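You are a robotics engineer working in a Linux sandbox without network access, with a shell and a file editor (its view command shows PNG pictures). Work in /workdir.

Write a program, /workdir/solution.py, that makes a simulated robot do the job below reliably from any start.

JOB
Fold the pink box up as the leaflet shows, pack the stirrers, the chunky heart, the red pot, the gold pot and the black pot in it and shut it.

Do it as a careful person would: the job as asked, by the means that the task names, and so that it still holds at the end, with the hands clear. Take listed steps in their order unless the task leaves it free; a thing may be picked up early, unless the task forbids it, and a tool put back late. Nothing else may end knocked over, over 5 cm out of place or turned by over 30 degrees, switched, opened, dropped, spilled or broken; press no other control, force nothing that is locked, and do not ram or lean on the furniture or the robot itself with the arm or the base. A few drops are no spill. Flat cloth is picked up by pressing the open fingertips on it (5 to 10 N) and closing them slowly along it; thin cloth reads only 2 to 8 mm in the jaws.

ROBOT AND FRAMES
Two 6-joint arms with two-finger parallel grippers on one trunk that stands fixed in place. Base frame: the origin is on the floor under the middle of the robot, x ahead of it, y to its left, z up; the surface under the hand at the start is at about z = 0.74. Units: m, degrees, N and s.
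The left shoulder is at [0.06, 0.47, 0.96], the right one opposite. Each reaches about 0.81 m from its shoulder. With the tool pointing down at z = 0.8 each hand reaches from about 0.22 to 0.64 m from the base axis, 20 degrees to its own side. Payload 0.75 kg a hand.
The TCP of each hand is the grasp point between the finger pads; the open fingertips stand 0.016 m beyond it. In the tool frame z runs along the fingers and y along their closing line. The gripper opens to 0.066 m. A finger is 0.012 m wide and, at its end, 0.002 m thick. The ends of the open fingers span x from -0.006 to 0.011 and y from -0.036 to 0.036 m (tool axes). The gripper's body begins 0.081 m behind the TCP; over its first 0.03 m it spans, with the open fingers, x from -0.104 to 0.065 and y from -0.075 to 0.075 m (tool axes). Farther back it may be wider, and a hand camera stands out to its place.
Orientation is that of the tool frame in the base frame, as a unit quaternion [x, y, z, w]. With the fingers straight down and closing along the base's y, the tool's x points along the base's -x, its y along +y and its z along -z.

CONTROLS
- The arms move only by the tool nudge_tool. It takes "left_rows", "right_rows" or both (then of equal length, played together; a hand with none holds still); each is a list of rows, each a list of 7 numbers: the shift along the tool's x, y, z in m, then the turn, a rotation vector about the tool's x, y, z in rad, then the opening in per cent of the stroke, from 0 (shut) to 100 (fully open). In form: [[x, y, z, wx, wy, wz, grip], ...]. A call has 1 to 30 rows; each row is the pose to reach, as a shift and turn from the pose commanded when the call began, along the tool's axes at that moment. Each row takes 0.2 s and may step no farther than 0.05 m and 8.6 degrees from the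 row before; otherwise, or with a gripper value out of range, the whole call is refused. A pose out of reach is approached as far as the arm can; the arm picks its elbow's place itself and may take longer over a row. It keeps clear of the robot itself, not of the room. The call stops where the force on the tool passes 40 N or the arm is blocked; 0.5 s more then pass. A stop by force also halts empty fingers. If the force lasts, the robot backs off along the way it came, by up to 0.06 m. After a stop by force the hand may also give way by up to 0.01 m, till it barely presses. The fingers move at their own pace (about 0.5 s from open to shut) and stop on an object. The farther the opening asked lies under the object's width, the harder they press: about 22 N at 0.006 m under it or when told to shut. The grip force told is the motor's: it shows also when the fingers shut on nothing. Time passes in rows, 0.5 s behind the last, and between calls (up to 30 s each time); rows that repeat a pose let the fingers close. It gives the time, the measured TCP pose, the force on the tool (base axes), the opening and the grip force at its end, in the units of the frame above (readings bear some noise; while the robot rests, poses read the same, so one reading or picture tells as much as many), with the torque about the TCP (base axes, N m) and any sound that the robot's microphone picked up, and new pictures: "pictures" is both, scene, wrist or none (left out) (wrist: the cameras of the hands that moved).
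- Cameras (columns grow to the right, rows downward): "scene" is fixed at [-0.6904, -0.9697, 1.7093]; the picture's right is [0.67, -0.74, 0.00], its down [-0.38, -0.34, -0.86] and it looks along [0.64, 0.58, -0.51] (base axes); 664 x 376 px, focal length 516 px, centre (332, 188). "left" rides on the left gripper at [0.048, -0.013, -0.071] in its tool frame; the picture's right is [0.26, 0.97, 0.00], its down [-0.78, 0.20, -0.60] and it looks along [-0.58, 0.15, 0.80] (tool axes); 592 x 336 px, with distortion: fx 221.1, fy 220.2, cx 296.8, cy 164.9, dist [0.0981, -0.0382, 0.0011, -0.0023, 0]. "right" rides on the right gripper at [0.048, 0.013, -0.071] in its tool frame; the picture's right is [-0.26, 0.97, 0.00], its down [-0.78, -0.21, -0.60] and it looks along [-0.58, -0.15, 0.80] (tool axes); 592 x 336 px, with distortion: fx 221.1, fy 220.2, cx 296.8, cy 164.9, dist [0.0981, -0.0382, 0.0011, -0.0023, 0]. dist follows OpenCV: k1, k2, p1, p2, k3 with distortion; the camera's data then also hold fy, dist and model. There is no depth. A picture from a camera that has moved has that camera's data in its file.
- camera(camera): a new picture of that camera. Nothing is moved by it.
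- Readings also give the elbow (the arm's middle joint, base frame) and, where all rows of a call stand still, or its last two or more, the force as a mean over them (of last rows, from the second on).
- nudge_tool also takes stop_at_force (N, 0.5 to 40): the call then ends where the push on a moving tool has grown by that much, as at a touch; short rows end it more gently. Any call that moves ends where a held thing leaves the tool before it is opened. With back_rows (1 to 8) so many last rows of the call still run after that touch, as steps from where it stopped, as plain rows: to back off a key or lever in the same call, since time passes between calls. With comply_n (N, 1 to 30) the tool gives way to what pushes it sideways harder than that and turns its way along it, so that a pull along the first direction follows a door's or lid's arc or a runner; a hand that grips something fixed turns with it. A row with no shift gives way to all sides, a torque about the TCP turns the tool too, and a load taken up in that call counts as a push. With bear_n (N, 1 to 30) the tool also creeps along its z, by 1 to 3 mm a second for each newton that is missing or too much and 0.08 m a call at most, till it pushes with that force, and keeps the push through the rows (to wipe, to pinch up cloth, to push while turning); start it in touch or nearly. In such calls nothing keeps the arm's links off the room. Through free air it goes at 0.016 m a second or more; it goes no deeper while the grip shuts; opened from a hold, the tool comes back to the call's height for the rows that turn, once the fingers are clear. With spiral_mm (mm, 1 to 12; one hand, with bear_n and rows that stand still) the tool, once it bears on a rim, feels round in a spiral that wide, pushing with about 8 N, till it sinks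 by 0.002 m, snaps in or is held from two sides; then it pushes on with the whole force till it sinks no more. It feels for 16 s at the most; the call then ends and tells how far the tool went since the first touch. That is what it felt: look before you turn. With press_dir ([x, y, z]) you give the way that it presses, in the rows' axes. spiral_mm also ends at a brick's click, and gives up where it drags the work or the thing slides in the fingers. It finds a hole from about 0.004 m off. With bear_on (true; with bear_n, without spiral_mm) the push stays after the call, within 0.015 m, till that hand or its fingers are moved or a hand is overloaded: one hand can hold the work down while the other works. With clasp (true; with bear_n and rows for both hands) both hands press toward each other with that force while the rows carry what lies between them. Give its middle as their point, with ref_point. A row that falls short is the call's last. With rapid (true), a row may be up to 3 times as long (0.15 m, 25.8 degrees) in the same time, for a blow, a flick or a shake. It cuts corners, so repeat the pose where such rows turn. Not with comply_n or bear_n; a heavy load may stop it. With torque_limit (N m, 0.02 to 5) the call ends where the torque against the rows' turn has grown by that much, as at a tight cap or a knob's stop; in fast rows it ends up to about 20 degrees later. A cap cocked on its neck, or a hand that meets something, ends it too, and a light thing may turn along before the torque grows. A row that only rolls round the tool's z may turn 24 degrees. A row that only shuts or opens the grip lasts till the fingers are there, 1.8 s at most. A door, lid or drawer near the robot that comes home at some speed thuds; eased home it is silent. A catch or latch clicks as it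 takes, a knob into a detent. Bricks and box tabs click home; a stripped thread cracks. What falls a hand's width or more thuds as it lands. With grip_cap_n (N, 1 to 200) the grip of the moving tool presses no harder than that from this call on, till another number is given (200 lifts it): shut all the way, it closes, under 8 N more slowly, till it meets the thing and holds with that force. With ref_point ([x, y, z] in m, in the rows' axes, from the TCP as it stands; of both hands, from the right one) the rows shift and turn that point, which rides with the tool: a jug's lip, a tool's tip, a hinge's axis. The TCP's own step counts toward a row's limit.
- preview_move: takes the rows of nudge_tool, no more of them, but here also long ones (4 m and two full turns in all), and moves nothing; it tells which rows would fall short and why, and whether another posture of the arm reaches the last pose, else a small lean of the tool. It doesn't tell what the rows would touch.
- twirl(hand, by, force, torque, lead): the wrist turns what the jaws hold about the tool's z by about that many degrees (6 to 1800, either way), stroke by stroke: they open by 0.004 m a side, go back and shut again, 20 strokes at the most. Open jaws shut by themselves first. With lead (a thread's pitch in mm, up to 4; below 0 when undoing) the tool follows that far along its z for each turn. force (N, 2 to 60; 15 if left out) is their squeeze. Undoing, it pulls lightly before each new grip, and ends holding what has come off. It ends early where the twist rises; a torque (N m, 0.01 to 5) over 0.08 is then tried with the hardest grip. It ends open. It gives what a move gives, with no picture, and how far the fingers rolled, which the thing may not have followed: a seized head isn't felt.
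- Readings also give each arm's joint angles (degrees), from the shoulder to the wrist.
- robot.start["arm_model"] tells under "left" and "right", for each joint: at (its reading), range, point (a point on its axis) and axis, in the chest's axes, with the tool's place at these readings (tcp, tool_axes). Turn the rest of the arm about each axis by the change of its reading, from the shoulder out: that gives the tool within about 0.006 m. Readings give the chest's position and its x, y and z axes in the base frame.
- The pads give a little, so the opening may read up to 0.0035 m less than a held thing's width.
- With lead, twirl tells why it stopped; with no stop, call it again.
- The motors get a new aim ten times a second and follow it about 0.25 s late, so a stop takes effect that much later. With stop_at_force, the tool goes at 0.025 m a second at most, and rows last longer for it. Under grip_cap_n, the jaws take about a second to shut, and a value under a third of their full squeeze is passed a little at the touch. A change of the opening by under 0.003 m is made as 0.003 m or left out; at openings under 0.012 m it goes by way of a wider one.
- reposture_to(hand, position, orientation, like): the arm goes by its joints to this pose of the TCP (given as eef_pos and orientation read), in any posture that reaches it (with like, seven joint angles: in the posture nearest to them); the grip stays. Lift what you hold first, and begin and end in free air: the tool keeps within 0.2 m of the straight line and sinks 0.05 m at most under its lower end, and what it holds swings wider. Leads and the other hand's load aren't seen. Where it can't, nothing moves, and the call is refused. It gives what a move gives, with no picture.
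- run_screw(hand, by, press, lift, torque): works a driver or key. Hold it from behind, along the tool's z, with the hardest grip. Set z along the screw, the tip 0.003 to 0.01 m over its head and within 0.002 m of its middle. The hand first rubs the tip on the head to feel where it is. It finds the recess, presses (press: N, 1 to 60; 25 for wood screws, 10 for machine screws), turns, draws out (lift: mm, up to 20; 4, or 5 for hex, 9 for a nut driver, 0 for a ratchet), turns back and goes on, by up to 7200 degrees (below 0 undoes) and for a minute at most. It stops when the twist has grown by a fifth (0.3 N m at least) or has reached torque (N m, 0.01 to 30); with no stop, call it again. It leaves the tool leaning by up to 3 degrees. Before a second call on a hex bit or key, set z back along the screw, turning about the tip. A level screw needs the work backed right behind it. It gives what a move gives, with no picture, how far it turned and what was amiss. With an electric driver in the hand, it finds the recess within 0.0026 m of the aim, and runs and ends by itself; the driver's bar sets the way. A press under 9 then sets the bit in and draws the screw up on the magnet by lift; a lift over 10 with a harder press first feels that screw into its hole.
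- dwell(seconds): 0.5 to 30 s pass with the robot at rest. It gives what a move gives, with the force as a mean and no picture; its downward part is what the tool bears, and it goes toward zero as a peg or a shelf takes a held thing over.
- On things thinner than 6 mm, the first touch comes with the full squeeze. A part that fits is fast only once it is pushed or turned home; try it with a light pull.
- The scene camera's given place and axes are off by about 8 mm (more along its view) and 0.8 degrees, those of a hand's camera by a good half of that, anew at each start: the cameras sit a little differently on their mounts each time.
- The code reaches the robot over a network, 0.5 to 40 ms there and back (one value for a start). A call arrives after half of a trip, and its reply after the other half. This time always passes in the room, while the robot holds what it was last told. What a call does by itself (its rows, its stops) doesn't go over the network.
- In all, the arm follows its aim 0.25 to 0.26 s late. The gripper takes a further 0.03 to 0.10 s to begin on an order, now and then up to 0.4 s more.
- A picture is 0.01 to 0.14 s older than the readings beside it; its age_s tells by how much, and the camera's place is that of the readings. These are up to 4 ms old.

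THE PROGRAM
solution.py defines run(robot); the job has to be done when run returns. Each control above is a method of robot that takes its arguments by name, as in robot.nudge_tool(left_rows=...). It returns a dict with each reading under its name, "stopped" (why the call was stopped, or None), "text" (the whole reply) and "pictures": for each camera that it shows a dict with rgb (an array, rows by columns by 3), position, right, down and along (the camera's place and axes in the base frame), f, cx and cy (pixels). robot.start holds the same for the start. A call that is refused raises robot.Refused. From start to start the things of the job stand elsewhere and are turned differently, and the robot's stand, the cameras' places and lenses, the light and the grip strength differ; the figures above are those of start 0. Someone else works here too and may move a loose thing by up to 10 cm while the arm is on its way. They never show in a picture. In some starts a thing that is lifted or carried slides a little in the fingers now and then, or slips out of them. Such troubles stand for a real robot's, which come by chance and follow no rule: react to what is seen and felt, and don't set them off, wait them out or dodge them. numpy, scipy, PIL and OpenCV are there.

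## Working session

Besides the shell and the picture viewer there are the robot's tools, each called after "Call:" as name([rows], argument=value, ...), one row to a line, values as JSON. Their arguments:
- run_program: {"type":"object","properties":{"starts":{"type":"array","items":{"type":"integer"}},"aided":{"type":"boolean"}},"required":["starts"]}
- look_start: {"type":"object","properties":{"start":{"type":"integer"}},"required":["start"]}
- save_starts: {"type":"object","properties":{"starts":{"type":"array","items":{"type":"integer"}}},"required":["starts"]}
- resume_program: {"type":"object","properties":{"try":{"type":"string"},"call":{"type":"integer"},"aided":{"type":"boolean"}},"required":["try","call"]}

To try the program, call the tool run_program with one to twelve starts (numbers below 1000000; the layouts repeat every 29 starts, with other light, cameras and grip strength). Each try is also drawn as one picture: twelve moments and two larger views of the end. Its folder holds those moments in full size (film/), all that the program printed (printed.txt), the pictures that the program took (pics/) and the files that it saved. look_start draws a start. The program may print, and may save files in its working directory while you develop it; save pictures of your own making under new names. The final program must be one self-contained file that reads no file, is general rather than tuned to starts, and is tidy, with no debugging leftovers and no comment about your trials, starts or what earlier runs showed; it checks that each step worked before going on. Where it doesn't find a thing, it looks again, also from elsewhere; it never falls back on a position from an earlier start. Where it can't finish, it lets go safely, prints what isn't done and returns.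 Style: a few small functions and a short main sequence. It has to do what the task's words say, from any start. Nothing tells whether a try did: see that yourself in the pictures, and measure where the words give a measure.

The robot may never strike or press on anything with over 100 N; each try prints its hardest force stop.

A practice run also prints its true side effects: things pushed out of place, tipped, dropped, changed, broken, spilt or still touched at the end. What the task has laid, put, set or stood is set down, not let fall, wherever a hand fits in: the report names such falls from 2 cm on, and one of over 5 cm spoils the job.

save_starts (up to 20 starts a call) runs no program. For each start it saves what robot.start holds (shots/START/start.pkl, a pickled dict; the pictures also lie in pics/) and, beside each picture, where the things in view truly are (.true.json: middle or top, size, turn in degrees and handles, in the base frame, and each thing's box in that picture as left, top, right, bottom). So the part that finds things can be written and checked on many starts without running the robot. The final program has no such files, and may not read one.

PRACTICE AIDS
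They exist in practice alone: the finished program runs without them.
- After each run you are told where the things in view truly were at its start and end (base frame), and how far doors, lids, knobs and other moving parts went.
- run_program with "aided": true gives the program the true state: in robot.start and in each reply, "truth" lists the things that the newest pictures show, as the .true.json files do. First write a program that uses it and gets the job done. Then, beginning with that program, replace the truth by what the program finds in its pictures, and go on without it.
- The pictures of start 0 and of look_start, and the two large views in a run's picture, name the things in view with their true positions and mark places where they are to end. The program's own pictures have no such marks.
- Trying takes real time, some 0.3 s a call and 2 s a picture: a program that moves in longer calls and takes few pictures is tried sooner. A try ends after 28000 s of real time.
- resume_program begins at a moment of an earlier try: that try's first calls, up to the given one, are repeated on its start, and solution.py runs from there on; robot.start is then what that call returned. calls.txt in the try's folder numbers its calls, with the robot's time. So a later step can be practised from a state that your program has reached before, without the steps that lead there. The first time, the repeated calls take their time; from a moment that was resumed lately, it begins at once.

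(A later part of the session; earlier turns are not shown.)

View /workdir/runs/084_start131/film.png

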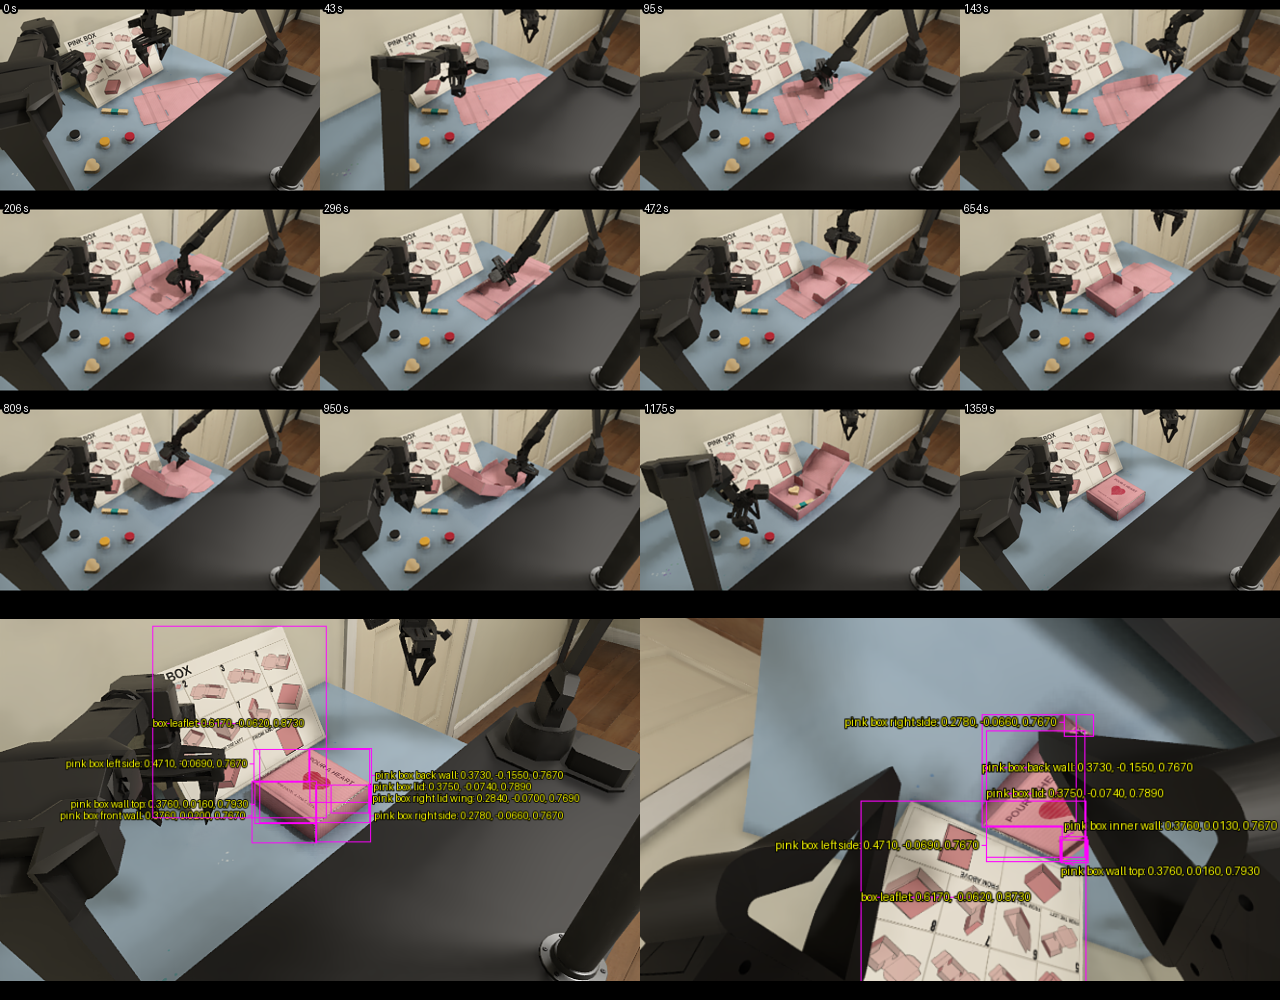

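Call:
run_program(starts=[135,136,137,138,139,140,141,142,143,144,145,146])

```text
start 135: the program ran to its end; ended at 1376 s after 689 calls; force stops 0; side effects: none; picture: runs/085_start135/film.png
truly, at the start (base frame, m): pink box middle [0.397, -0.094, 0.741], turned 152.0 degrees; stirrers middle [0.526, 0.321, 0.748], turned 136.0 degrees; pink box inside top [0.396, -0.095, 0.743], turned 152.0 degrees; chunky heart middle [0.501, 0.216, 0.749], turned -38.0 degrees; red pot middle [0.421, 0.242, 0.755], turned 65.0 degrees; gold pot middle [0.396, 0.324, 0.755], turned -111.0 degrees; black pot middle [0.333, 0.239, 0.755], turned -169.0 degrees; pink box right side middle [0.289, -0.037, 0.741], turned to 0.0 degrees (shut 90.0, open 0.0); pink box right front ear middle [0.341, 0.063, 0.741], turned to -0.0 degrees (shut 90.0, open 0.0); pink box right back ear middle [0.237, -0.136, 0.741], turned to 0.0 degrees (shut 90.0, open 0.0); pink box front wall middle [0.449, 0.005, 0.741], turned to -0.0 degrees (shut 90.0, open 0.0); pink box back wall middle [0.344, -0.193, 0.741], turned to -0.0 degrees (shut 90.0, open 0.0); pink box wall top middle [0.463, 0.031, 0.741], turned to -0.0 degrees (shut 90.0, open 0.0); pink box inner wall middle [0.476, 0.056, 0.741], turned to -0.0 degrees (shut 90.0, open 0.0); pink box right lid wing middle [0.194, -0.238, 0.741], turned to 0.0 degrees (shut 90.0, open 0.0); pink box left side middle [0.505, -0.151, 0.741], turned to 0.0 degrees (shut 90.0, open 0.0)
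truly, at the end (base frame, m): pink box back wall middle [0.367, -0.159, 0.767], turned to 87.6 degrees (shut 90.0, open 0.0); pink box lid middle [0.368, -0.078, 0.789], turned to 94.7 degrees (shut 90.0, open 0.0); pink box right lid wing middle [0.276, -0.075, 0.769], turned to 89.1 degrees (shut 90.0, open 0.0); pink box wall top middle [0.37, 0.012, 0.793], turned to 88.9 degrees (shut 90.0, open 0.0); pink box right side middle [0.272, -0.07, 0.767], turned to 89.7 degrees (shut 90.0, open 0.0); pink box front wall middle [0.37, 0.016, 0.767], turned to 89.4 degrees (shut 90.0, open 0.0); pink box inner wall middle [0.37, 0.009, 0.768], turned to 90.3 degrees (shut 90.0, open 0.0); pink box left side middle [0.465, -0.072, 0.767], turned to 89.7 degrees (shut 90.0, open 0.0)
truly, parts that move: pink box right side turns from 90 (shut) to 0 (open) degrees: 0 at the start, 0 to 134.6 on the way, 89.7 at the end; pink box right front ear turns from 90 (shut) to 0 (open) degrees: -0 at the start, -0.8 to 148.1 on the way, 89.6 at the end; pink box right back ear turns from 90 (shut) to 0 (open) degrees: 0 at the start, -0.8 to 148.1 on the way, 89.5 at the end; pink box front wall turns from 90 (shut) to 0 (open) degrees: -0 at the start, -0.9 to 92.1 on the way, 89.4 at the end; pink box back wall turns from 90 (shut) to 0 (open) degrees: -0 at the start, -1.6 to 90.5 on the way, 87.6 at the end; pink box wall top turns from 90 (shut) to 0 (open) degrees: -0 at the start, -0.1 to 92.2 on the way, 88.9 at the end; pink box inner wall turns from 90 (shut) to 0 (open) degrees: -0 at the start, -1.4 to 109.8 on the way, 90.3 at the end; pink box right lid wing turns from 90 (shut) to 0 (open) degrees: 0 at the start, 0 to 152.7 on the way, 89.1 at the end

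start 136: the program ran to its end; ended at 1392 s after 694 calls; force stops 0; side effects: none; picture: runs/085_start136/film.png
truly, at the start (base frame, m): pink box middle [0.382, -0.135, 0.741], turned 173.0 degrees; stirrers middle [0.476, 0.176, 0.748], turned -93.0 degrees; pink box inside top [0.382, -0.136, 0.743], turned 173.0 degrees; chunky heart middle [0.579, 0.203, 0.749], turned -89.0 degrees; red pot middle [0.386, 0.18, 0.755], turned -136.0 degrees; gold pot middle [0.303, 0.199, 0.755], turned -81.0 degrees; black pot middle [0.461, 0.333, 0.755], turned 150.0 degrees; pink box right front ear middle [0.276, -0.008, 0.741], turned to -0.0 degrees (shut 90.0, open 0.0); pink box right side middle [0.261, -0.119, 0.741], turned to 0.0 degrees (shut 90.0, open 0.0); pink box front wall middle [0.397, -0.023, 0.741], turned to -0.0 degrees (shut 90.0, open 0.0); pink box wall top middle [0.4, 0.005, 0.741], turned to -0.0 degrees (shut 90.0, open 0.0); pink box inner wall middle [0.404, 0.033, 0.741], turned to -0.0 degrees (shut 90.0, open 0.0); pink box right back ear middle [0.247, -0.23, 0.741], turned to 0.0 degrees (shut 90.0, open 0.0); pink box back wall middle [0.368, -0.246, 0.741], turned to -0.0 degrees (shut 90.0, open 0.0); pink box left front ear middle [0.518, -0.038, 0.741], turned to -0.0 degrees (shut 90.0, open 0.0); pink box left side middle [0.504, -0.15, 0.741], turned to 0.0 degrees (shut 90.0, open 0.0)
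truly, at the end (base frame, m): pink box middle [0.377, -0.069, 0.741], turned 179.0 degrees; pink box back wall middle [0.375, -0.156, 0.767], turned to 87.7 degrees (shut 90.0, open 0.0); pink box lid middle [0.377, -0.076, 0.789], turned to 94.6 degrees (shut 90.0, open 0.0); pink box wall top middle [0.379, 0.015, 0.793], turned to 89.1 degrees (shut 90.0, open 0.0); pink box right lid wing middle [0.285, -0.071, 0.769], turned to 88.8 degrees (shut 90.0, open 0.0); pink box right side middle [0.281, -0.066, 0.767], turned to 89.7 degrees (shut 90.0, open 0.0); pink box front wall middle [0.38, 0.018, 0.767], turned to 89.5 degrees (shut 90.0, open 0.0); pink box inner wall middle [0.379, 0.011, 0.768], turned to 90.4 degrees (shut 90.0, open 0.0); pink box left side middle [0.474, -0.071, 0.767], turned to 89.7 degrees (shut 90.0, open 0.0)
truly, parts that move: pink box right front ear turns from 90 (shut) to 0 (open) degrees: -0 at the start, -0.1 to 147.7 on the way, 89.6 at the end; pink box right side turns from 90 (shut) to 0 (open) degrees: 0 at the start, 0 to 130.1 on the way, 89.7 at the end; pink box front wall turns from 90 (shut) to 0 (open) degrees: -0 at the start, -0.9 to 91 on the way, 89.5 at the end; pink box wall top turns from 90 (shut) to 0 (open) degrees: -0 at the start, -0.1 to 92.3 on the way, 89.1 at the end; pink box inner wall turns from 90 (shut) to 0 (open) degrees: -0 at the start, -1.4 to 109.5 on the way, 90.4 at the end; pink box right back ear turns from 90 (shut) to 0 (open) degrees: 0 at the start, 0 to 148.5 on the way, 89.5 at the end; pink box back wall turns from 90 (shut) to 0 (open) degrees: -0 at the start, -0.9 to 90.5 on the way, 87.7 at the end; pink box left front ear turns from 90 (shut) to 0 (open) degrees: -0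 at the start, -15.1 to 146.3 on the way, 89.6 at the end

start 137: the program ran to its end; ended at 1420 s after 723 calls; force stops 0; side effects: none; picture: runs/085_start137/film.png
truly, at the start (base frame, m): pink box middle [0.367, -0.062, 0.741], turned -170.0 degrees; stirrers middle [0.573, 0.274, 0.748], turned -46.0 degrees; pink box inside top [0.367, -0.063, 0.743], turned -170.0 degrees; chunky heart middle [0.314, 0.34, 0.749], turned -118.0 degrees; red pot middle [0.424, 0.228, 0.755], turned -118.0 degrees; gold pot middle [0.506, 0.387, 0.755], turned -175.0 degrees; black pot middle [0.434, 0.357, 0.755], turned 2.0 degrees; pink box right front ear middle [0.227, 0.029, 0.741], turned to -0.0 degrees (shut 90.0, open 0.0); pink box front wall middle [0.348, 0.049, 0.741], turned to -0.0 degrees (shut 90.0, open 0.0); pink box wall top middle [0.343, 0.078, 0.741], turned to -0.0 degrees (shut 90.0, open 0.0); pink box right side middle [0.246, -0.082, 0.741], turned to 0.0 degrees (shut 90.0, open 0.0); pink box inner wall middle [0.338, 0.106, 0.741], turned to -0.0 degrees (shut 90.0, open 0.0); pink box left front ear middle [0.468, 0.07, 0.741], turned to -0.0 degrees (shut 90.0, open 0.0); pink box right back ear middle [0.265, -0.192, 0.741], turned to 0.0 degrees (shut 90.0, open 0.0); pink box back wall middle [0.386, -0.172, 0.741], turned to -0.0 degrees (shut 90.0, open 0.0); pink box left side middle [0.487, -0.041, 0.741], turned to 0.0 degrees (shut 90.0, open 0.0)
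truly, at the end (base frame, m): pink box back wall middle [0.37, -0.16, 0.767], turned to 87.7 degrees (shut 90.0, open 0.0); pink box lid middle [0.371, -0.079, 0.789], turned to 94.6 degrees (shut 90.0, open 0.0); pink box right lid wing middle [0.28, -0.076, 0.769], turned to 93.2 degrees (shut 90.0, open 0.0); pink box wall top middle [0.372, 0.011, 0.792], turned to 91.2 degrees (shut 90.0, open 0.0); pink box right side middle [0.275, -0.071, 0.767], turned to 89.7 degrees (shut 90.0, open 0.0); pink box front wall middle [0.372, 0.014, 0.767], turned to 89.5 degrees (shut 90.0, open 0.0); pink box inner wall middle [0.372, 0.008, 0.767], turned to 89.3 degrees (shut 90.0, open 0.0); pink box left side middle [0.468, -0.074, 0.767], turned to 89.7 degrees (shut 90.0, open 0.0)
truly, parts that move: pink box right front ear turns from 90 (shut) to 0 (open) degrees: -0 at the start, -0.7 to 147.1 on the way, 89.6 at the end; pink box front wall turns from 90 (shut) to 0 (open) degrees: -0 at the start, -1.5 to 90.6 on the way, 89.5 at the end; pink box wall top turns from 90 (shut) to 0 (open) degrees: -0 at the start, -0.1 to 93.4 on the way, 91.2 at the end; pink box right side turns from 90 (shut) to 0 (open) degrees: 0 at the start, 0 to 131.8 on the way, 89.7 at the end; pink box inner wall turns from 90 (shut) to 0 (open) degrees: -0 at the start, -0.8 to 110.1 on the way, 89.3 at the end; pink box left front ear turns from 90 (shut) to 0 (open) degrees: -0 at the start, -15.1 to 146.1 on the way, 89.6 at the end; pink box right back ear turns from 90 (shut) to 0 (open) degrees: 0 at the start, -0.1 to 147.5 on the way, 89.5 at the end; pink box back wall turns from 90 (shut) to 0 (open) degrees: -0 at the start, -0.6 to 90.5 on the way, 87.7 at the end

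start 138: the program ran to its end; ended at 1480 s after 740 calls; force stops 1, the hardest at 40 N; side effects: none; picture: runs/085_start138/film.png
truly, at the start (base frame, m): pink box middle [0.432, -0.062, 0.741], turned -177.0 degrees; stirrers middle [0.599, 0.216, 0.748], turned 51.0 degrees; pink box inside top [0.432, -0.064, 0.743], turned -177.0 degrees; chunky heart middle [0.286, 0.36, 0.749], turned -172.0 degrees; red pot middle [0.298, 0.287, 0.755], turned 29.0 degrees; gold pot middle [0.418, 0.201, 0.755], turned 38.0 degrees; black pot middle [0.494, 0.382, 0.755], turned -77.0 degrees; pink box right side middle [0.31, -0.069, 0.741], turned to 0.0 degrees (shut 90.0, open 0.0); pink box right front ear middle [0.304, 0.044, 0.741], turned to -0.0 degrees (shut 90.0, open 0.0); pink box right back ear middle [0.316, -0.18, 0.741], turned to 0.0 degrees (shut 90.0, open 0.0); pink box front wall middle [0.425, 0.05, 0.741], turned to -0.0 degrees (shut 90.0, open 0.0); pink box wall top middle [0.424, 0.079, 0.741], turned to -0.0 degrees (shut 90.0, open 0.0); pink box inner wall middle [0.422, 0.107, 0.741], turned to -0.0 degrees (shut 90.0, open 0.0); pink box back wall middle [0.438, -0.174, 0.741], turned to -0.0 degrees (shut 90.0, open 0.0); pink box right lid wing middle [0.333, -0.29, 0.741], turned to 0.0 degrees (shut 90.0, open 0.0); pink box left side middle [0.554, -0.055, 0.741], turned to 0.0 degrees (shut 90.0, open 0.0)
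truly, at the end (base frame, m): pink box middle [0.373, -0.065, 0.741], turned 180.0 degrees; pink box back wall middle [0.372, -0.153, 0.767], turned to 87.7 degrees (shut 90.0, open 0.0); pink box lid middle [0.373, -0.072, 0.789], turned to 94.6 degrees (shut 90.0, open 0.0); pink box wall top middle [0.374, 0.018, 0.793], turned to 88.8 degrees (shut 90.0, open 0.0); pink box right lid wing middle [0.282, -0.069, 0.769], turned to 93.3 degrees (shut 90.0, open 0.0); pink box right side middle [0.276, -0.064, 0.767], turned to 89.7 degrees (shut 90.0, open 0.0); pink box front wall middle [0.374, 0.022, 0.767], turned to 89.4 degrees (shut 90.0, open 0.0); pink box inner wall middle [0.374, 0.015, 0.768], turned to 90.4 degrees (shut 90.0, open 0.0); pink box left side middle [0.47, -0.066, 0.767], turned to 89.7 degrees (shut 90.0, open 0.0)
truly, parts that move: pink box right side turns from 90 (shut) to 0 (open) degrees: 0 at the start, 0 to 124.3 on the way, 89.7 at the end; pink box right front ear turns from 90 (shut) to 0 (open) degrees: -0 at the start, -0.7 to 147.1 on the way, 89.6 at the end; pink box right back ear turns from 90 (shut) to 0 (open) degrees: 0 at the start, 0 to 148.2 on the way, 89.5 at the end; pink box front wall turns from 90 (shut) to 0 (open) degrees: -0 at the start, -2.1 to 90.7 on the way, 89.4 at the end; pink box wall top turns from 90 (shut) to 0 (open) degrees: -0 at the start, -0.1 to 92.7 on the way, 88.8 at the end; pink box inner wall turns from 90 (shut) to 0 (open) degrees: -0 at the start, -0.7 to 109.5 on the way, 90.4 at the end; pink box back wall turns from 90 (shut) to 0 (open) degrees: -0 at the start, -1.3 to 90.5 on the way, 87.7 at the end; pink box right lid wing turns from 90 (shut) to 0 (open) degrees: 0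 at the start, 0 to 156.9 on the way, 93.3 at the end

start 139: the program ran to its end; ended at 1495 s after 756 calls; force stops 2, the hardest at 40 N; side effects: none; picture: runs/085_start139/film.png
truly, at the start (base frame, m): pink box middle [0.323, -0.031, 0.741], turned -162.0 degrees; stirrers middle [0.295, 0.382, 0.748], turned 143.0 degrees; pink box inside top [0.323, -0.033, 0.743], turned -162.0 degrees; chunky heart middle [0.417, 0.205, 0.749], turned 7.0 degrees; red pot middle [0.348, 0.23, 0.755], turned 169.0 degrees; gold pot middle [0.281, 0.216, 0.755], turned 59.0 degrees; black pot middle [0.509, 0.165, 0.755], turned 74.0 degrees; pink box right side middle [0.207, -0.069, 0.741], turned to 0.0 degrees (shut 90.0, open 0.0); pink box front wall middle [0.288, 0.076, 0.741], turned to -0.0 degrees (shut 90.0, open 0.0); pink box wall top middle [0.279, 0.103, 0.741], turned to -0.0 degrees (shut 90.0, open 0.0); pink box right front ear middle [0.172, 0.038, 0.741], turned to -0.0 degrees (shut 90.0, open 0.0); pink box back wall middle [0.358, -0.138, 0.741], turned to -0.0 degrees (shut 90.0, open 0.0); pink box right back ear middle [0.241, -0.175, 0.741], turned to 0.0 degrees (shut 90.0, open 0.0); pink box left side middle [0.439, 0.007, 0.741], turned to 0.0 degrees (shut 90.0, open 0.0); pink box inner wall middle [0.271, 0.13, 0.741], turned to -0.0 degrees (shut 90.0, open 0.0); pink box left front ear middle [0.404, 0.114, 0.741], turned to -0.0 degrees (shut 90.0, open 0.0)
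truly, at the end (base frame, m): pink box back wall middle [0.375, -0.157, 0.767], turned to 87.7 degrees (shut 90.0, open 0.0); pink box lid middle [0.376, -0.077, 0.789], turned to 94.6 degrees (shut 90.0, open 0.0); pink box wall top middle [0.377, 0.014, 0.793], turned to 88.8 degrees (shut 90.0, open 0.0); pink box right lid wing middle [0.285, -0.073, 0.769], turned to 92.6 degrees (shut 90.0, open 0.0); pink box right side middle [0.279, -0.069, 0.767], turned to 89.7 degrees (shut 90.0, open 0.0); pink box front wall middle [0.377, 0.017, 0.767], turned to 89.4 degrees (shut 90.0, open 0.0); pink box inner wall middle [0.377, 0.01, 0.768], turned to 90.4 degrees (shut 90.0, open 0.0); pink box left side middle [0.472, -0.071, 0.767], turned to 89.7 degrees (shut 90.0, open 0.0)
truly, parts that move: pink box right side turns from 90 (shut) to 0 (open) degrees: 0 at the start, 0 to 132.6 on the way, 89.7 at the end; pink box front wall turns from 90 (shut) to 0 (open) degrees: -0 at the start, -2.5 to 91 on the way, 89.4 at the end; pink box wall top turns from 90 (shut) to 0 (open) degrees: -0 at the start, -0.1 to 92.2 on the way, 88.8 at the end; pink box right front ear turns from 90 (shut) to 0 (open) degrees: -0 at the start, -2.6 to 147.7 on the way, 89.6 at the end; pink box back wall turns from 90 (shut) to 0 (open) degrees: -0 at the start, -0.1 to 90.5 on the way, 87.7 at the end; pink box right back ear turns from 90 (shut) to 0 (open) degrees: 0 at the start, -2.6 to 148.6 on the way, 89.5 at the end; pink box left side turns from 90 (shut) to 0 (open) degrees: 0 at the start, 0 to 140.2 on the way, 89.7 at the end; pink box inner wall turns from 90 (shut) to 0 (open) degrees: -0 at the start, -1.3 to 109.6 on the way, 90.4 at the end

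start 140: the program ran to its end; ended at 1417 s after 724 calls; force stops 0; side effects: none; picture: runs/085_start140/film.png
truly, at the start (base frame, m): pink box middle [0.445, -0.126, 0.741], turned 177.0 degrees; stirrers middle [0.348, 0.21, 0.748], turned 32.0 degrees; pink box inside top [0.445, -0.127, 0.743], turned 177.0 degrees; chunky heart middle [0.381, 0.343, 0.749], turned -120.0 degrees; red pot middle [0.494, 0.247, 0.755], turned -8.0 degrees; gold pot middle [0.567, 0.196, 0.755], turned 80.0 degrees; black pot middle [0.466, 0.134, 0.755], turned -113.0 degrees; pink box right side middle [0.323, -0.12, 0.741], turned to 0.0 degrees (shut 90.0, open 0.0); pink box right front ear middle [0.329, -0.007, 0.741], turned to -0.0 degrees (shut 90.0, open 0.0); pink box front wall middle [0.451, -0.014, 0.741], turned to -0.0 degrees (shut 90.0, open 0.0); pink box right back ear middle [0.318, -0.231, 0.741], turned to 0.0 degrees (shut 90.0, open 0.0); pink box wall top middle [0.452, 0.015, 0.741], turned to -0.0 degrees (shut 90.0, open 0.0); pink box inner wall middle [0.453, 0.044, 0.741], turned to -0.0 degrees (shut 90.0, open 0.0); pink box back wall middle [0.44, -0.238, 0.741], turned to -0.0 degrees (shut 90.0, open 0.0); pink box left side middle [0.567, -0.132, 0.741], turned to 0.0 degrees (shut 90.0, open 0.0); pink box left front ear middle [0.573, -0.019, 0.741], turned to -0.0 degrees (shut 90.0, open 0.0)
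truly, at the end (base frame, m): pink box back wall middle [0.375, -0.157, 0.767], turned to 87.7 degrees (shut 90.0, open 0.0); pink box lid middle [0.375, -0.076, 0.789], turned to 94.6 degrees (shut 90.0, open 0.0); pink box wall top middle [0.375, 0.014, 0.793], turned to 89.6 degrees (shut 90.0, open 0.0); pink box right lid wing middle [0.284, -0.074, 0.769], turned to 93.6 degrees (shut 90.0, open 0.0); pink box right side middle [0.278, -0.069, 0.767], turned to 89.7 degrees (shut 90.0, open 0.0); pink box front wall middle [0.375, 0.017, 0.767], turned to 89.4 degrees (shut 90.0, open 0.0); pink box inner wall middle [0.375, 0.01, 0.767], turned to 89.6 degrees (shut 90.0, open 0.0); pink box left side middle [0.471, -0.07, 0.767], turned to 89.7 degrees (shut 90.0, open 0.0)
truly, parts that move: pink box right side turns from 90 (shut) to 0 (open) degrees: 0 at the start, 0 to 134.3 on the way, 89.7 at the end; pink box right front ear turns from 90 (shut) to 0 (open) degrees: -0 at the start, -1.1 to 147.1 on the way, 89.6 at the end; pink box front wall turns from 90 (shut) to 0 (open) degrees: -0 at the start, -2.3 to 90.7 on the way, 89.4 at the end; pink box right back ear turns from 90 (shut) to 0 (open) degrees: 0 at the start, -1.2 to 148.1 on the way, 89.5 at the end; pink box wall top turns from 90 (shut) to 0 (open) degrees: -0 at the start, -0.1 to 93.5 on the way, 89.6 at the end; pink box inner wall turns from 90 (shut) to 0 (open) degrees: -0 at the start, -0.6 to 109.6 on the way, 89.6 at the end; pink box back wall turns from 90 (shut) to 0 (open) degrees: -0 at the start, -1.5 to 90.5 on the way, 87.7 at the end; pink box left side turns from 90 (shut) to 0 (open) degrees: 0 at the start, 0 to 141.7 on the way, 89.7 at the end

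start 141: the program ran to its end; ended at 1254 s after 680 calls; force stops 0; side effects: none; picture: runs/085_start141/film.png
truly, at the start (base frame, m): pink box middle [0.377, -0.043, 0.741], turned -170.0 degrees; stirrers middle [0.579, 0.313, 0.748], turned -80.0 degrees; pink box inside top [0.378, -0.045, 0.743], turned -170.0 degrees; chunky heart middle [0.443, 0.277, 0.749], turned -122.0 degrees; red pot middle [0.353, 0.252, 0.755], turned -69.0 degrees; gold pot middle [0.283, 0.216, 0.755], turned -89.0 degrees; black pot middle [0.57, 0.146, 0.755], turned -161.0 degrees; pink box right front ear middle [0.237, 0.046, 0.741], turned to -0.0 degrees (shut 90.0, open 0.0); pink box right side middle [0.257, -0.065, 0.741], turned to 0.0 degrees (shut 90.0, open 0.0); pink box front wall middle [0.357, 0.067, 0.741], turned to -0.0 degrees (shut 90.0, open 0.0); pink box wall top middle [0.352, 0.096, 0.741], turned to -0.0 degrees (shut 90.0, open 0.0); pink box inner wall middle [0.347, 0.124, 0.741], turned to -0.0 degrees (shut 90.0, open 0.0); pink box right back ear middle [0.277, -0.175, 0.741], turned to 0.0 degrees (shut 90.0, open 0.0); pink box back wall middle [0.397, -0.154, 0.741], turned to -0.0 degrees (shut 90.0, open 0.0); pink box left front ear middle [0.477, 0.089, 0.741], turned to -0.0 degrees (shut 90.0, open 0.0); pink box left side middle [0.498, -0.021, 0.741], turned to 0.0 degrees (shut 90.0, open 0.0)
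truly, at the end (base frame, m): pink box middle [0.304, -0.113, 0.741], turned -161.0 degrees; stirrers middle [0.579, 0.313, 0.748], turned -80.0 degrees; pink box inside top [0.305, -0.114, 0.743], turned -161.0 degrees; chunky heart middle [0.443, 0.277, 0.749], turned -122.0 degrees; red pot middle [0.353, 0.252, 0.755], turned -69.0 degrees; gold pot middle [0.283, 0.216, 0.755], turned -89.0 degrees; black pot middle [0.57, 0.146, 0.755], turned -161.0 degrees; pink box right lid wing middle [0.281, -0.326, 0.827], turned to 92.2 degrees (shut 90.0, open 0.0); pink box lid flap middle [0.395, -0.377, 0.868], turned to 39.4 degrees (shut 90.0, open 0.0); pink box lid middle [0.37, -0.303, 0.808], turned to -1.8 degrees (shut 90.0, open 0.0); pink box left lid wing middle [0.455, -0.266, 0.827], turned to 89.8 degrees (shut 90.0, open 0.0); pink box right back ear middle [0.268, -0.215, 0.767], turned to 86.4 degrees (shut 90.0, open 0.0); pink box back wall middle [0.34, -0.215, 0.755], turned to 31.3 degrees (shut 90.0, open 0.0); pink box left back ear middle [0.397, -0.171, 0.767], turned to 85.4 degrees (shut 90.0, open 0.0); pink box right side middle [0.213, -0.144, 0.767], turned to 89.3 degrees (shut 90.0, open 0.0); pink box left side middle [0.396, -0.081, 0.767], turned to 89.3 degrees (shut 90.0, open 0.0)
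truly, parts that move: pink box right front ear turns from 90 (shut) to 0 (open) degrees: -0 at the start, -0.4 to 147.8 on the way, 89.6 at the end; pink box right side turns from 90 (shut) to 0 (open) degrees: 0 at the start, 0 to 132 on the way, 89.3 at the end; pink box front wall turns from 90 (shut) to 0 (open) degrees: -0 at the start, -2 to 93.5 on the way, 89.4 at the end; pink box wall top turns from 90 (shut) to 0 (open) degrees: -0 at the start, -0.1 to 91.4 on the way, 90.9 at the end; pink box inner wall turns from 90 (shut) to 0 (open) degrees: -0 at the start, -0.6 to 109.9 on the way, 88.3 at the end; pink box right back ear turns from 90 (shut) to 0 (open) degrees: 0 at the start, 0 to 148.1 on the way, 86.4 at the end; pink box back wall turns from 90 (shut) to 0 (open) degrees: -0 at the start, -1.9 to 90.5 on the way, 31.3 at the end; pink box left front ear turns from 90 (shut) to 0 (open) degrees: -0 at the start, -15.5 to 146 on the way, 89.6 at the end
Stopped: the box does not slide to its place. Not done: crease lid, pack things, shut lid

start 142: the program ran to its end; ended at 1388 s after 713 calls; force stops 0; side effects: none; picture: runs/085_start142/film.png
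truly, at the start (base frame, m): pink box middle [0.392, -0.074, 0.741], turned -164.0 degrees; stirrers middle [0.555, 0.223, 0.748], turned -125.0 degrees; pink box inside top [0.393, -0.075, 0.743], turned -164.0 degrees; chunky heart middle [0.59, 0.353, 0.749], turned 159.0 degrees; red pot middle [0.455, 0.277, 0.755], turned 61.0 degrees; gold pot middle [0.353, 0.39, 0.755], turned -25.0 degrees; black pot middle [0.3, 0.181, 0.755], turned 94.0 degrees; pink box right front ear middle [0.244, 0.001, 0.741], turned to -0.0 degrees (shut 90.0, open 0.0); pink box front wall middle [0.362, 0.034, 0.741], turned to -0.0 degrees (shut 90.0, open 0.0); pink box wall top middle [0.354, 0.062, 0.741], turned to -0.0 degrees (shut 90.0, open 0.0); pink box inner wall middle [0.346, 0.089, 0.741], turned to -0.0 degrees (shut 90.0, open 0.0); pink box right side middle [0.275, -0.107, 0.741], turned to 0.0 degrees (shut 90.0, open 0.0); pink box left front ear middle [0.479, 0.068, 0.741], turned to -0.0 degrees (shut 90.0, open 0.0); pink box right back ear middle [0.306, -0.215, 0.741], turned to 0.0 degrees (shut 90.0, open 0.0); pink box left side middle [0.51, -0.04, 0.741], turned to 0.0 degrees (shut 90.0, open 0.0); pink box back wall middle [0.423, -0.182, 0.741], turned to -0.0 degrees (shut 90.0, open 0.0)
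truly, at the end (base frame, m): pink box back wall middle [0.37, -0.151, 0.767], turned to 87.9 degrees (shut 90.0, open 0.0); pink box lid middle [0.37, -0.07, 0.789], turned to 94.4 degrees (shut 90.0, open 0.0); pink box wall top middle [0.369, 0.02, 0.793], turned to 89.4 degrees (shut 90.0, open 0.0); pink box right lid wing middle [0.277, -0.068, 0.769], turned to 88.0 degrees (shut 90.0, open 0.0); pink box right side middle [0.273, -0.064, 0.767], turned to 89.6 degrees (shut 90.0, open 0.0); pink box front wall middle [0.369, 0.024, 0.767], turned to 89.4 degrees (shut 90.0, open 0.0); pink box inner wall middle [0.369, 0.016, 0.767], turned to 89.8 degrees (shut 90.0, open 0.0); pink box left side middle [0.466, -0.063, 0.767], turned to 89.6 degrees (shut 90.0, open 0.0)
truly, parts that move: pink box right front ear turns from 90 (shut) to 0 (open) degrees: -0 at the start, -0.4 to 147.4 on the way, 89.6 at the end; pink box front wall turns from 90 (shut) to 0 (open) degrees: -0 at the start, -0.8 to 91.5 on the way, 89.4 at the end; pink box wall top turns from 90 (shut) to 0 (open) degrees: -0 at the start, -0.1 to 93.1 on the way, 89.4 at the end; pink box inner wall turns from 90 (shut) to 0 (open) degrees: -0 at the start, -1.2 to 109.7 on the way, 89.8 at the end; pink box right side turns from 90 (shut) to 0 (open) degrees: 0 at the start, 0 to 131.3 on the way, 89.6 at the end; pink box left front ear turns from 90 (shut) to 0 (open) degrees: -0 at the start, -16.3 to 146.6 on the way, 89.6 at the end; pink box right back ear turns from 90 (shut) to 0 (open) degrees: 0 at the start, 0 to 148.3 on the way, 89.5 at the end; pink box left side turns from 90 (shut) to 0 (open) degrees: 0 at the start, 0 to 142 on the way, 89.6 at the end

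start 143: the program ran to its end; ended at 1409 s after 713 calls; force stops 0; side effects: none; picture: runs/085_start143/film.png
truly, at the start (base frame, m): pink box middle [0.392, -0.148, 0.741], turned 147.0 degrees; stirrers middle [0.327, 0.296, 0.748], turned -102.0 degrees; pink box inside top [0.391, -0.149, 0.743], turned 147.0 degrees; chunky heart middle [0.308, 0.107, 0.749], turned 110.0 degrees; red pot middle [0.441, 0.251, 0.755], turned -84.0 degrees; gold pot middle [0.506, 0.173, 0.755], turned -167.0 degrees; black pot middle [0.389, 0.18, 0.755], turned 131.0 degrees; pink box right side middle [0.29, -0.081, 0.741], turned to 0.0 degrees (shut 90.0, open 0.0); pink box right back ear middle [0.229, -0.175, 0.741], turned to 0.0 degrees (shut 90.0, open 0.0); pink box right front ear middle [0.351, 0.013, 0.741], turned to -0.0 degrees (shut 90.0, open 0.0); pink box back wall middle [0.331, -0.242, 0.741], turned to -0.0 degrees (shut 90.0, open 0.0); pink box front wall middle [0.454, -0.054, 0.741], turned to -0.0 degrees (shut 90.0, open 0.0); pink box wall top middle [0.469, -0.03, 0.741], turned to -0.0 degrees (shut 90.0, open 0.0); pink box right lid wing middle [0.177, -0.273, 0.741], turned to 0.0 degrees (shut 90.0, open 0.0); pink box inner wall middle [0.485, -0.006, 0.741], turned to -0.0 degrees (shut 90.0, open 0.0); pink box lid middle [0.272, -0.331, 0.741], turned to -0.0 degrees (shut 90.0, open 0.0)
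truly, at the end (base frame, m): pink box back wall middle [0.374, -0.157, 0.767], turned to 87.7 degrees (shut 90.0, open 0.0); pink box lid middle [0.375, -0.076, 0.789], turned to 94.6 degrees (shut 90.0, open 0.0); pink box wall top middle [0.375, 0.014, 0.793], turned to 89.0 degrees (shut 90.0, open 0.0); pink box right lid wing middle [0.284, -0.073, 0.769], turned to 93.6 degrees (shut 90.0, open 0.0); pink box right side middle [0.278, -0.069, 0.767], turned to 89.7 degrees (shut 90.0, open 0.0); pink box front wall middle [0.375, 0.017, 0.767], turned to 89.4 degrees (shut 90.0, open 0.0); pink box inner wall middle [0.375, 0.01, 0.768], turned to 90.2 degrees (shut 90.0, open 0.0); pink box left side middle [0.471, -0.07, 0.767], turned to 89.7 degrees (shut 90.0, open 0.0)
truly, parts that move: pink box right side turns from 90 (shut) to 0 (open) degrees: 0 at the start, 0 to 125.2 on the way, 89.7 at the end; pink box right back ear turns from 90 (shut) to 0 (open) degrees: 0 at the start, 0 to 148 on the way, 89.5 at the end; pink box right front ear turns from 90 (shut) to 0 (open) degrees: -0 at the start, -0.3 to 147.9 on the way, 89.6 at the end; pink box back wall turns from 90 (shut) to 0 (open) degrees: -0 at the start, -0.8 to 90.5 on the way, 87.7 at the end; pink box front wall turns from 90 (shut) to 0 (open) degrees: -0 at the start, -1.5 to 90.8 on the way, 89.4 at the end; pink box wall top turns from 90 (shut) to 0 (open) degrees: -0 at the start, -0.1 to 92.5 on the way, 89 at the end; pink box right lid wing turns from 90 (shut) to 0 (open) degrees: 0 at the start, 0 to 158.5 on the way, 93.6 at the end; pink box inner wall turns from 90 (shut) to 0 (open) degrees: -0 at the start, -0.7 to 109.6 on the way, 90.2 at the end

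start 144: the program ran to its end; ended at 1485 s after 746 calls; force stops 1, the hardest at 40 N; side effects: none; picture: runs/085_start144/film.png
truly, at the start (base frame, m): pink box middle [0.439, -0.119, 0.741], turned -170.0 degrees; stirrers middle [0.624, 0.24, 0.748], turned -56.0 degrees; pink box inside top [0.439, -0.121, 0.743], turned -170.0 degrees; chunky heart middle [0.537, 0.171, 0.749], turned 75.0 degrees; red pot middle [0.303, 0.234, 0.755], turned -9.0 degrees; gold pot middle [0.391, 0.181, 0.755], turned -136.0 degrees; black pot middle [0.487, 0.267, 0.755], turned -178.0 degrees; pink box right side middle [0.318, -0.14, 0.741], turned to 0.0 degrees (shut 90.0, open 0.0); pink box right front ear middle [0.3, -0.029, 0.741], turned to -0.0 degrees (shut 90.0, open 0.0); pink box front wall middle [0.42, -0.009, 0.741], turned to -0.0 degrees (shut 90.0, open 0.0); pink box wall top middle [0.415, 0.02, 0.741], turned to -0.0 degrees (shut 90.0, open 0.0); pink box inner wall middle [0.41, 0.048, 0.741], turned to -0.0 degrees (shut 90.0, open 0.0); pink box right back ear middle [0.337, -0.25, 0.741], turned to 0.0 degrees (shut 90.0, open 0.0); pink box back wall middle [0.457, -0.23, 0.741], turned to -0.0 degrees (shut 90.0, open 0.0); pink box left side middle [0.559, -0.099, 0.741], turned to 0.0 degrees (shut 90.0, open 0.0); pink box left front ear middle [0.54, 0.012, 0.741], turned to -0.0 degrees (shut 90.0, open 0.0)
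truly, at the end (base frame, m): pink box middle [0.382, -0.069, 0.741], turned 180.0 degrees; pink box back wall middle [0.382, -0.157, 0.767], turned to 87.7 degrees (shut 90.0, open 0.0); pink box lid middle [0.382, -0.076, 0.789], turned to 94.6 degrees (shut 90.0, open 0.0); pink box wall top middle [0.382, 0.014, 0.792], turned to 90.7 degrees (shut 90.0, open 0.0); pink box right lid wing middle [0.291, -0.074, 0.769], turned to 93.4 degrees (shut 90.0, open 0.0); pink box right side middle [0.285, -0.069, 0.767], turned to 89.7 degrees (shut 90.0, open 0.0); pink box front wall middle [0.382, 0.017, 0.767], turned to 89.5 degrees (shut 90.0, open 0.0); pink box inner wall middle [0.382, 0.01, 0.767], turned to 88.8 degrees (shut 90.0, open 0.0); pink box left side middle [0.478, -0.07, 0.767], turned to 89.7 degrees (shut 90.0, open 0.0)
truly, parts that move: pink box right side turns from 90 (shut) to 0 (open) degrees: 0 at the start, 0 to 134.3 on the way, 89.7 at the end; pink box right front ear turns from 90 (shut) to 0 (open) degrees: -0 at the start, -0.7 to 147.4 on the way, 89.6 at the end; pink box front wall turns from 90 (shut) to 0 (open) degrees: -0 at the start, -1 to 90.6 on the way, 89.5 at the end; pink box wall top turns from 90 (shut) to 0 (open) degrees: -0 at the start, -0.1 to 94 on the way, 90.7 at the end; pink box inner wall turns from 90 (shut) to 0 (open) degrees: -0 at the start, -0.8 to 109.3 on the way, 88.8 at the end; pink box right back ear turns from 90 (shut) to 0 (open) degrees: 0 at the start, -0.3 to 148.5 on the way, 89.5 at the end; pink box back wall turns from 90 (shut) to 0 (open) degrees: -0 at the start, -0.7 to 90.5 on the way, 87.7 at the end; pink box left side turns from 90 (shut) to 0 (open) degrees: 0 at the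 start, 0 to 144.7 on the way, 89.7 at the end

start 145: the program ran to its end; ended at 1365 s after 697 calls; force stops 1, the hardest at 40 N; side effects: none; picture: runs/085_start145/film.png
truly, at the start (base frame, m): pink box middle [0.397, -0.073, 0.741], turned 157.0 degrees; stirrers middle [0.317, 0.344, 0.748], turned 62.0 degrees; pink box inside top [0.396, -0.075, 0.743], turned 157.0 degrees; chunky heart middle [0.49, 0.286, 0.749], turned -163.0 degrees; red pot middle [0.423, 0.166, 0.755], turned -16.0 degrees; gold pot middle [0.32, 0.154, 0.755], turned 100.0 degrees; black pot middle [0.397, 0.247, 0.755], turned -106.0 degrees; pink box right side middle [0.285, -0.025, 0.741], turned to 0.0 degrees (shut 90.0, open 0.0); pink box right back ear middle [0.241, -0.127, 0.741], turned to 0.0 degrees (shut 90.0, open 0.0); pink box right front ear middle [0.33, 0.079, 0.741], turned to -0.0 degrees (shut 90.0, open 0.0); pink box inner wall middle [0.464, 0.082, 0.741], turned to -0.0 degrees (shut 90.0, open 0.0); pink box back wall middle [0.352, -0.176, 0.741], turned to -0.0 degrees (shut 90.0, open 0.0); pink box front wall middle [0.442, 0.03, 0.741], turned to -0.0 degrees (shut 90.0, open 0.0); pink box wall top middle [0.453, 0.056, 0.741], turned to -0.0 degrees (shut 90.0, open 0.0); pink box right lid wing middle [0.206, -0.233, 0.741], turned to 0.0 degrees (shut 90.0, open 0.0); pink box left side middle [0.509, -0.122, 0.741], turned to 0.0 degrees (shut 90.0, open 0.0)
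truly, at the end (base frame, m): pink box back wall middle [0.377, -0.155, 0.767], turned to 87.6 degrees (shut 90.0, open 0.0); pink box lid middle [0.377, -0.074, 0.789], turned to 94.7 degrees (shut 90.0, open 0.0); pink box right lid wing middle [0.285, -0.073, 0.769], turned to 91.6 degrees (shut 90.0, open 0.0); pink box wall top middle [0.376, 0.016, 0.792], turned to 90.9 degrees (shut 90.0, open 0.0); pink box right side middle [0.28, -0.068, 0.767], turned to 89.7 degrees (shut 90.0, open 0.0); pink box front wall middle [0.376, 0.02, 0.767], turned to 89.5 degrees (shut 90.0, open 0.0); pink box inner wall middle [0.376, 0.013, 0.767], turned to 89.6 degrees (shut 90.0, open 0.0); pink box left side middle [0.473, -0.066, 0.767], turned to 89.7 degrees (shut 90.0, open 0.0); box leaflet middle [0.683, -0.137, 0.873], turned -94.0 degrees
truly, parts that move: pink box right side turns from 90 (shut) to 0 (open) degrees: 0 at the start, 0 to 131.1 on the way, 89.7 at the end; pink box right back ear turns from 90 (shut) to 0 (open) degrees: 0 at the start, -0.1 to 148.9 on the way, 89.5 at the end; pink box right front ear turns from 90 (shut) to 0 (open) degrees: -0 at the start, -0.6 to 146.7 on the way, 89.6 at the end; pink box inner wall turns from 90 (shut) to 0 (open) degrees: -0 at the start, -0.8 to 109.8 on the way, 89.6 at the end; pink box back wall turns from 90 (shut) to 0 (open) degrees: -0 at the start, -0.4 to 90.5 on the way, 87.6 at the end; pink box front wall turns from 90 (shut) to 0 (open) degrees: -0 at the start, -1.4 to 90.8 on the way, 89.5 at the end; pink box wall top turns from 90 (shut) to 0 (open) degrees: -0 at the start, -0.1 to 93.9 on the way, 90.9 at the end; pink box right lid wing turns from 90 (shut) to 0 (open) degrees: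 0 at the start, 0 to 157.5 on the way, 91.6 at the end

start 146: the program ran to its end; ended at 1413 s after 707 calls; force stops 0; side effects: none; picture: runs/085_start146/film.png
truly, at the start (base frame, m): pink box middle [0.335, -0.096, 0.741], turned -162.0 degrees; stirrers middle [0.511, 0.105, 0.748], turned -38.0 degrees; pink box inside top [0.336, -0.098, 0.743], turned -162.0 degrees; chunky heart middle [0.314, 0.184, 0.749], turned 116.0 degrees; red pot middle [0.533, 0.252, 0.755], turned -40.0 degrees; gold pot middle [0.433, 0.301, 0.755], turned 124.0 degrees; black pot middle [0.435, 0.368, 0.755], turned -47.0 degrees; pink box front wall middle [0.301, 0.011, 0.741], turned to -0.0 degrees (shut 90.0, open 0.0); pink box right side middle [0.219, -0.134, 0.741], turned to 0.0 degrees (shut 90.0, open 0.0); pink box wall top middle [0.292, 0.038, 0.741], turned to -0.0 degrees (shut 90.0, open 0.0); pink box inner wall middle [0.283, 0.065, 0.741], turned to -0.0 degrees (shut 90.0, open 0.0); pink box back wall middle [0.37, -0.203, 0.741], turned to -0.0 degrees (shut 90.0, open 0.0); pink box left side middle [0.452, -0.058, 0.741], turned to 0.0 degrees (shut 90.0, open 0.0); pink box left front ear middle [0.417, 0.049, 0.741], turned to -0.0 degrees (shut 90.0, open 0.0); pink box right back ear middle [0.254, -0.24, 0.741], turned to 0.0 degrees (shut 90.0, open 0.0); pink box left back ear middle [0.486, -0.165, 0.741], turned to 0.0 degrees (shut 90.0, open 0.0)
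truly, at the end (base frame, m): pink box middle [0.374, -0.065, 0.741], turned -180.0 degrees; pink box back wall middle [0.374, -0.152, 0.767], turned to 87.7 degrees (shut 90.0, open 0.0); pink box lid middle [0.374, -0.072, 0.789], turned to 94.6 degrees (shut 90.0, open 0.0); pink box wall top middle [0.374, 0.019, 0.793], turned to 89.1 degrees (shut 90.0, open 0.0); pink box right lid wing middle [0.281, -0.069, 0.769], turned to 88.0 degrees (shut 90.0, open 0.0); pink box right side middle [0.277, -0.065, 0.767], turned to 89.7 degrees (shut 90.0, open 0.0); pink box front wall middle [0.374, 0.022, 0.767], turned to 89.4 degrees (shut 90.0, open 0.0); pink box inner wall middle [0.374, 0.015, 0.768], turned to 90.1 degrees (shut 90.0, open 0.0); pink box left side middle [0.47, -0.065, 0.767], turned to 89.7 degrees (shut 90.0, open 0.0)
truly, parts that move: pink box front wall turns from 90 (shut) to 0 (open) degrees: -0 at the start, -1.6 to 90.7 on the way, 89.4 at the end; pink box right side turns from 90 (shut) to 0 (open) degrees: 0 at the start, 0 to 128.4 on the way, 89.7 at the end; pink box wall top turns from 90 (shut) to 0 (open) degrees: -0 at the start, -0.1 to 92.3 on the way, 89.1 at the end; pink box inner wall turns from 90 (shut) to 0 (open) degrees: -0 at the start, -0.9 to 109.8 on the way, 90.1 at the end; pink box back wall turns from 90 (shut) to 0 (open) degrees: -0 at the start, -0.7 to 90.5 on the way, 87.7 at the end; pink box left side turns from 90 (shut) to 0 (open) degrees: 0 at the start, 0 to 142.4 on the way, 89.7 at the end; pink box left front ear turns from 90 (shut) to 0 (open) degrees: -0 at the start, -17.4 to 145.9 on the way, 89.6 at the end; pink box right back ear turns from 90 (shut) to 0 (open) degrees: 0 at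 the start, 0 to 148.3 on the way, 89.5 at the end
```

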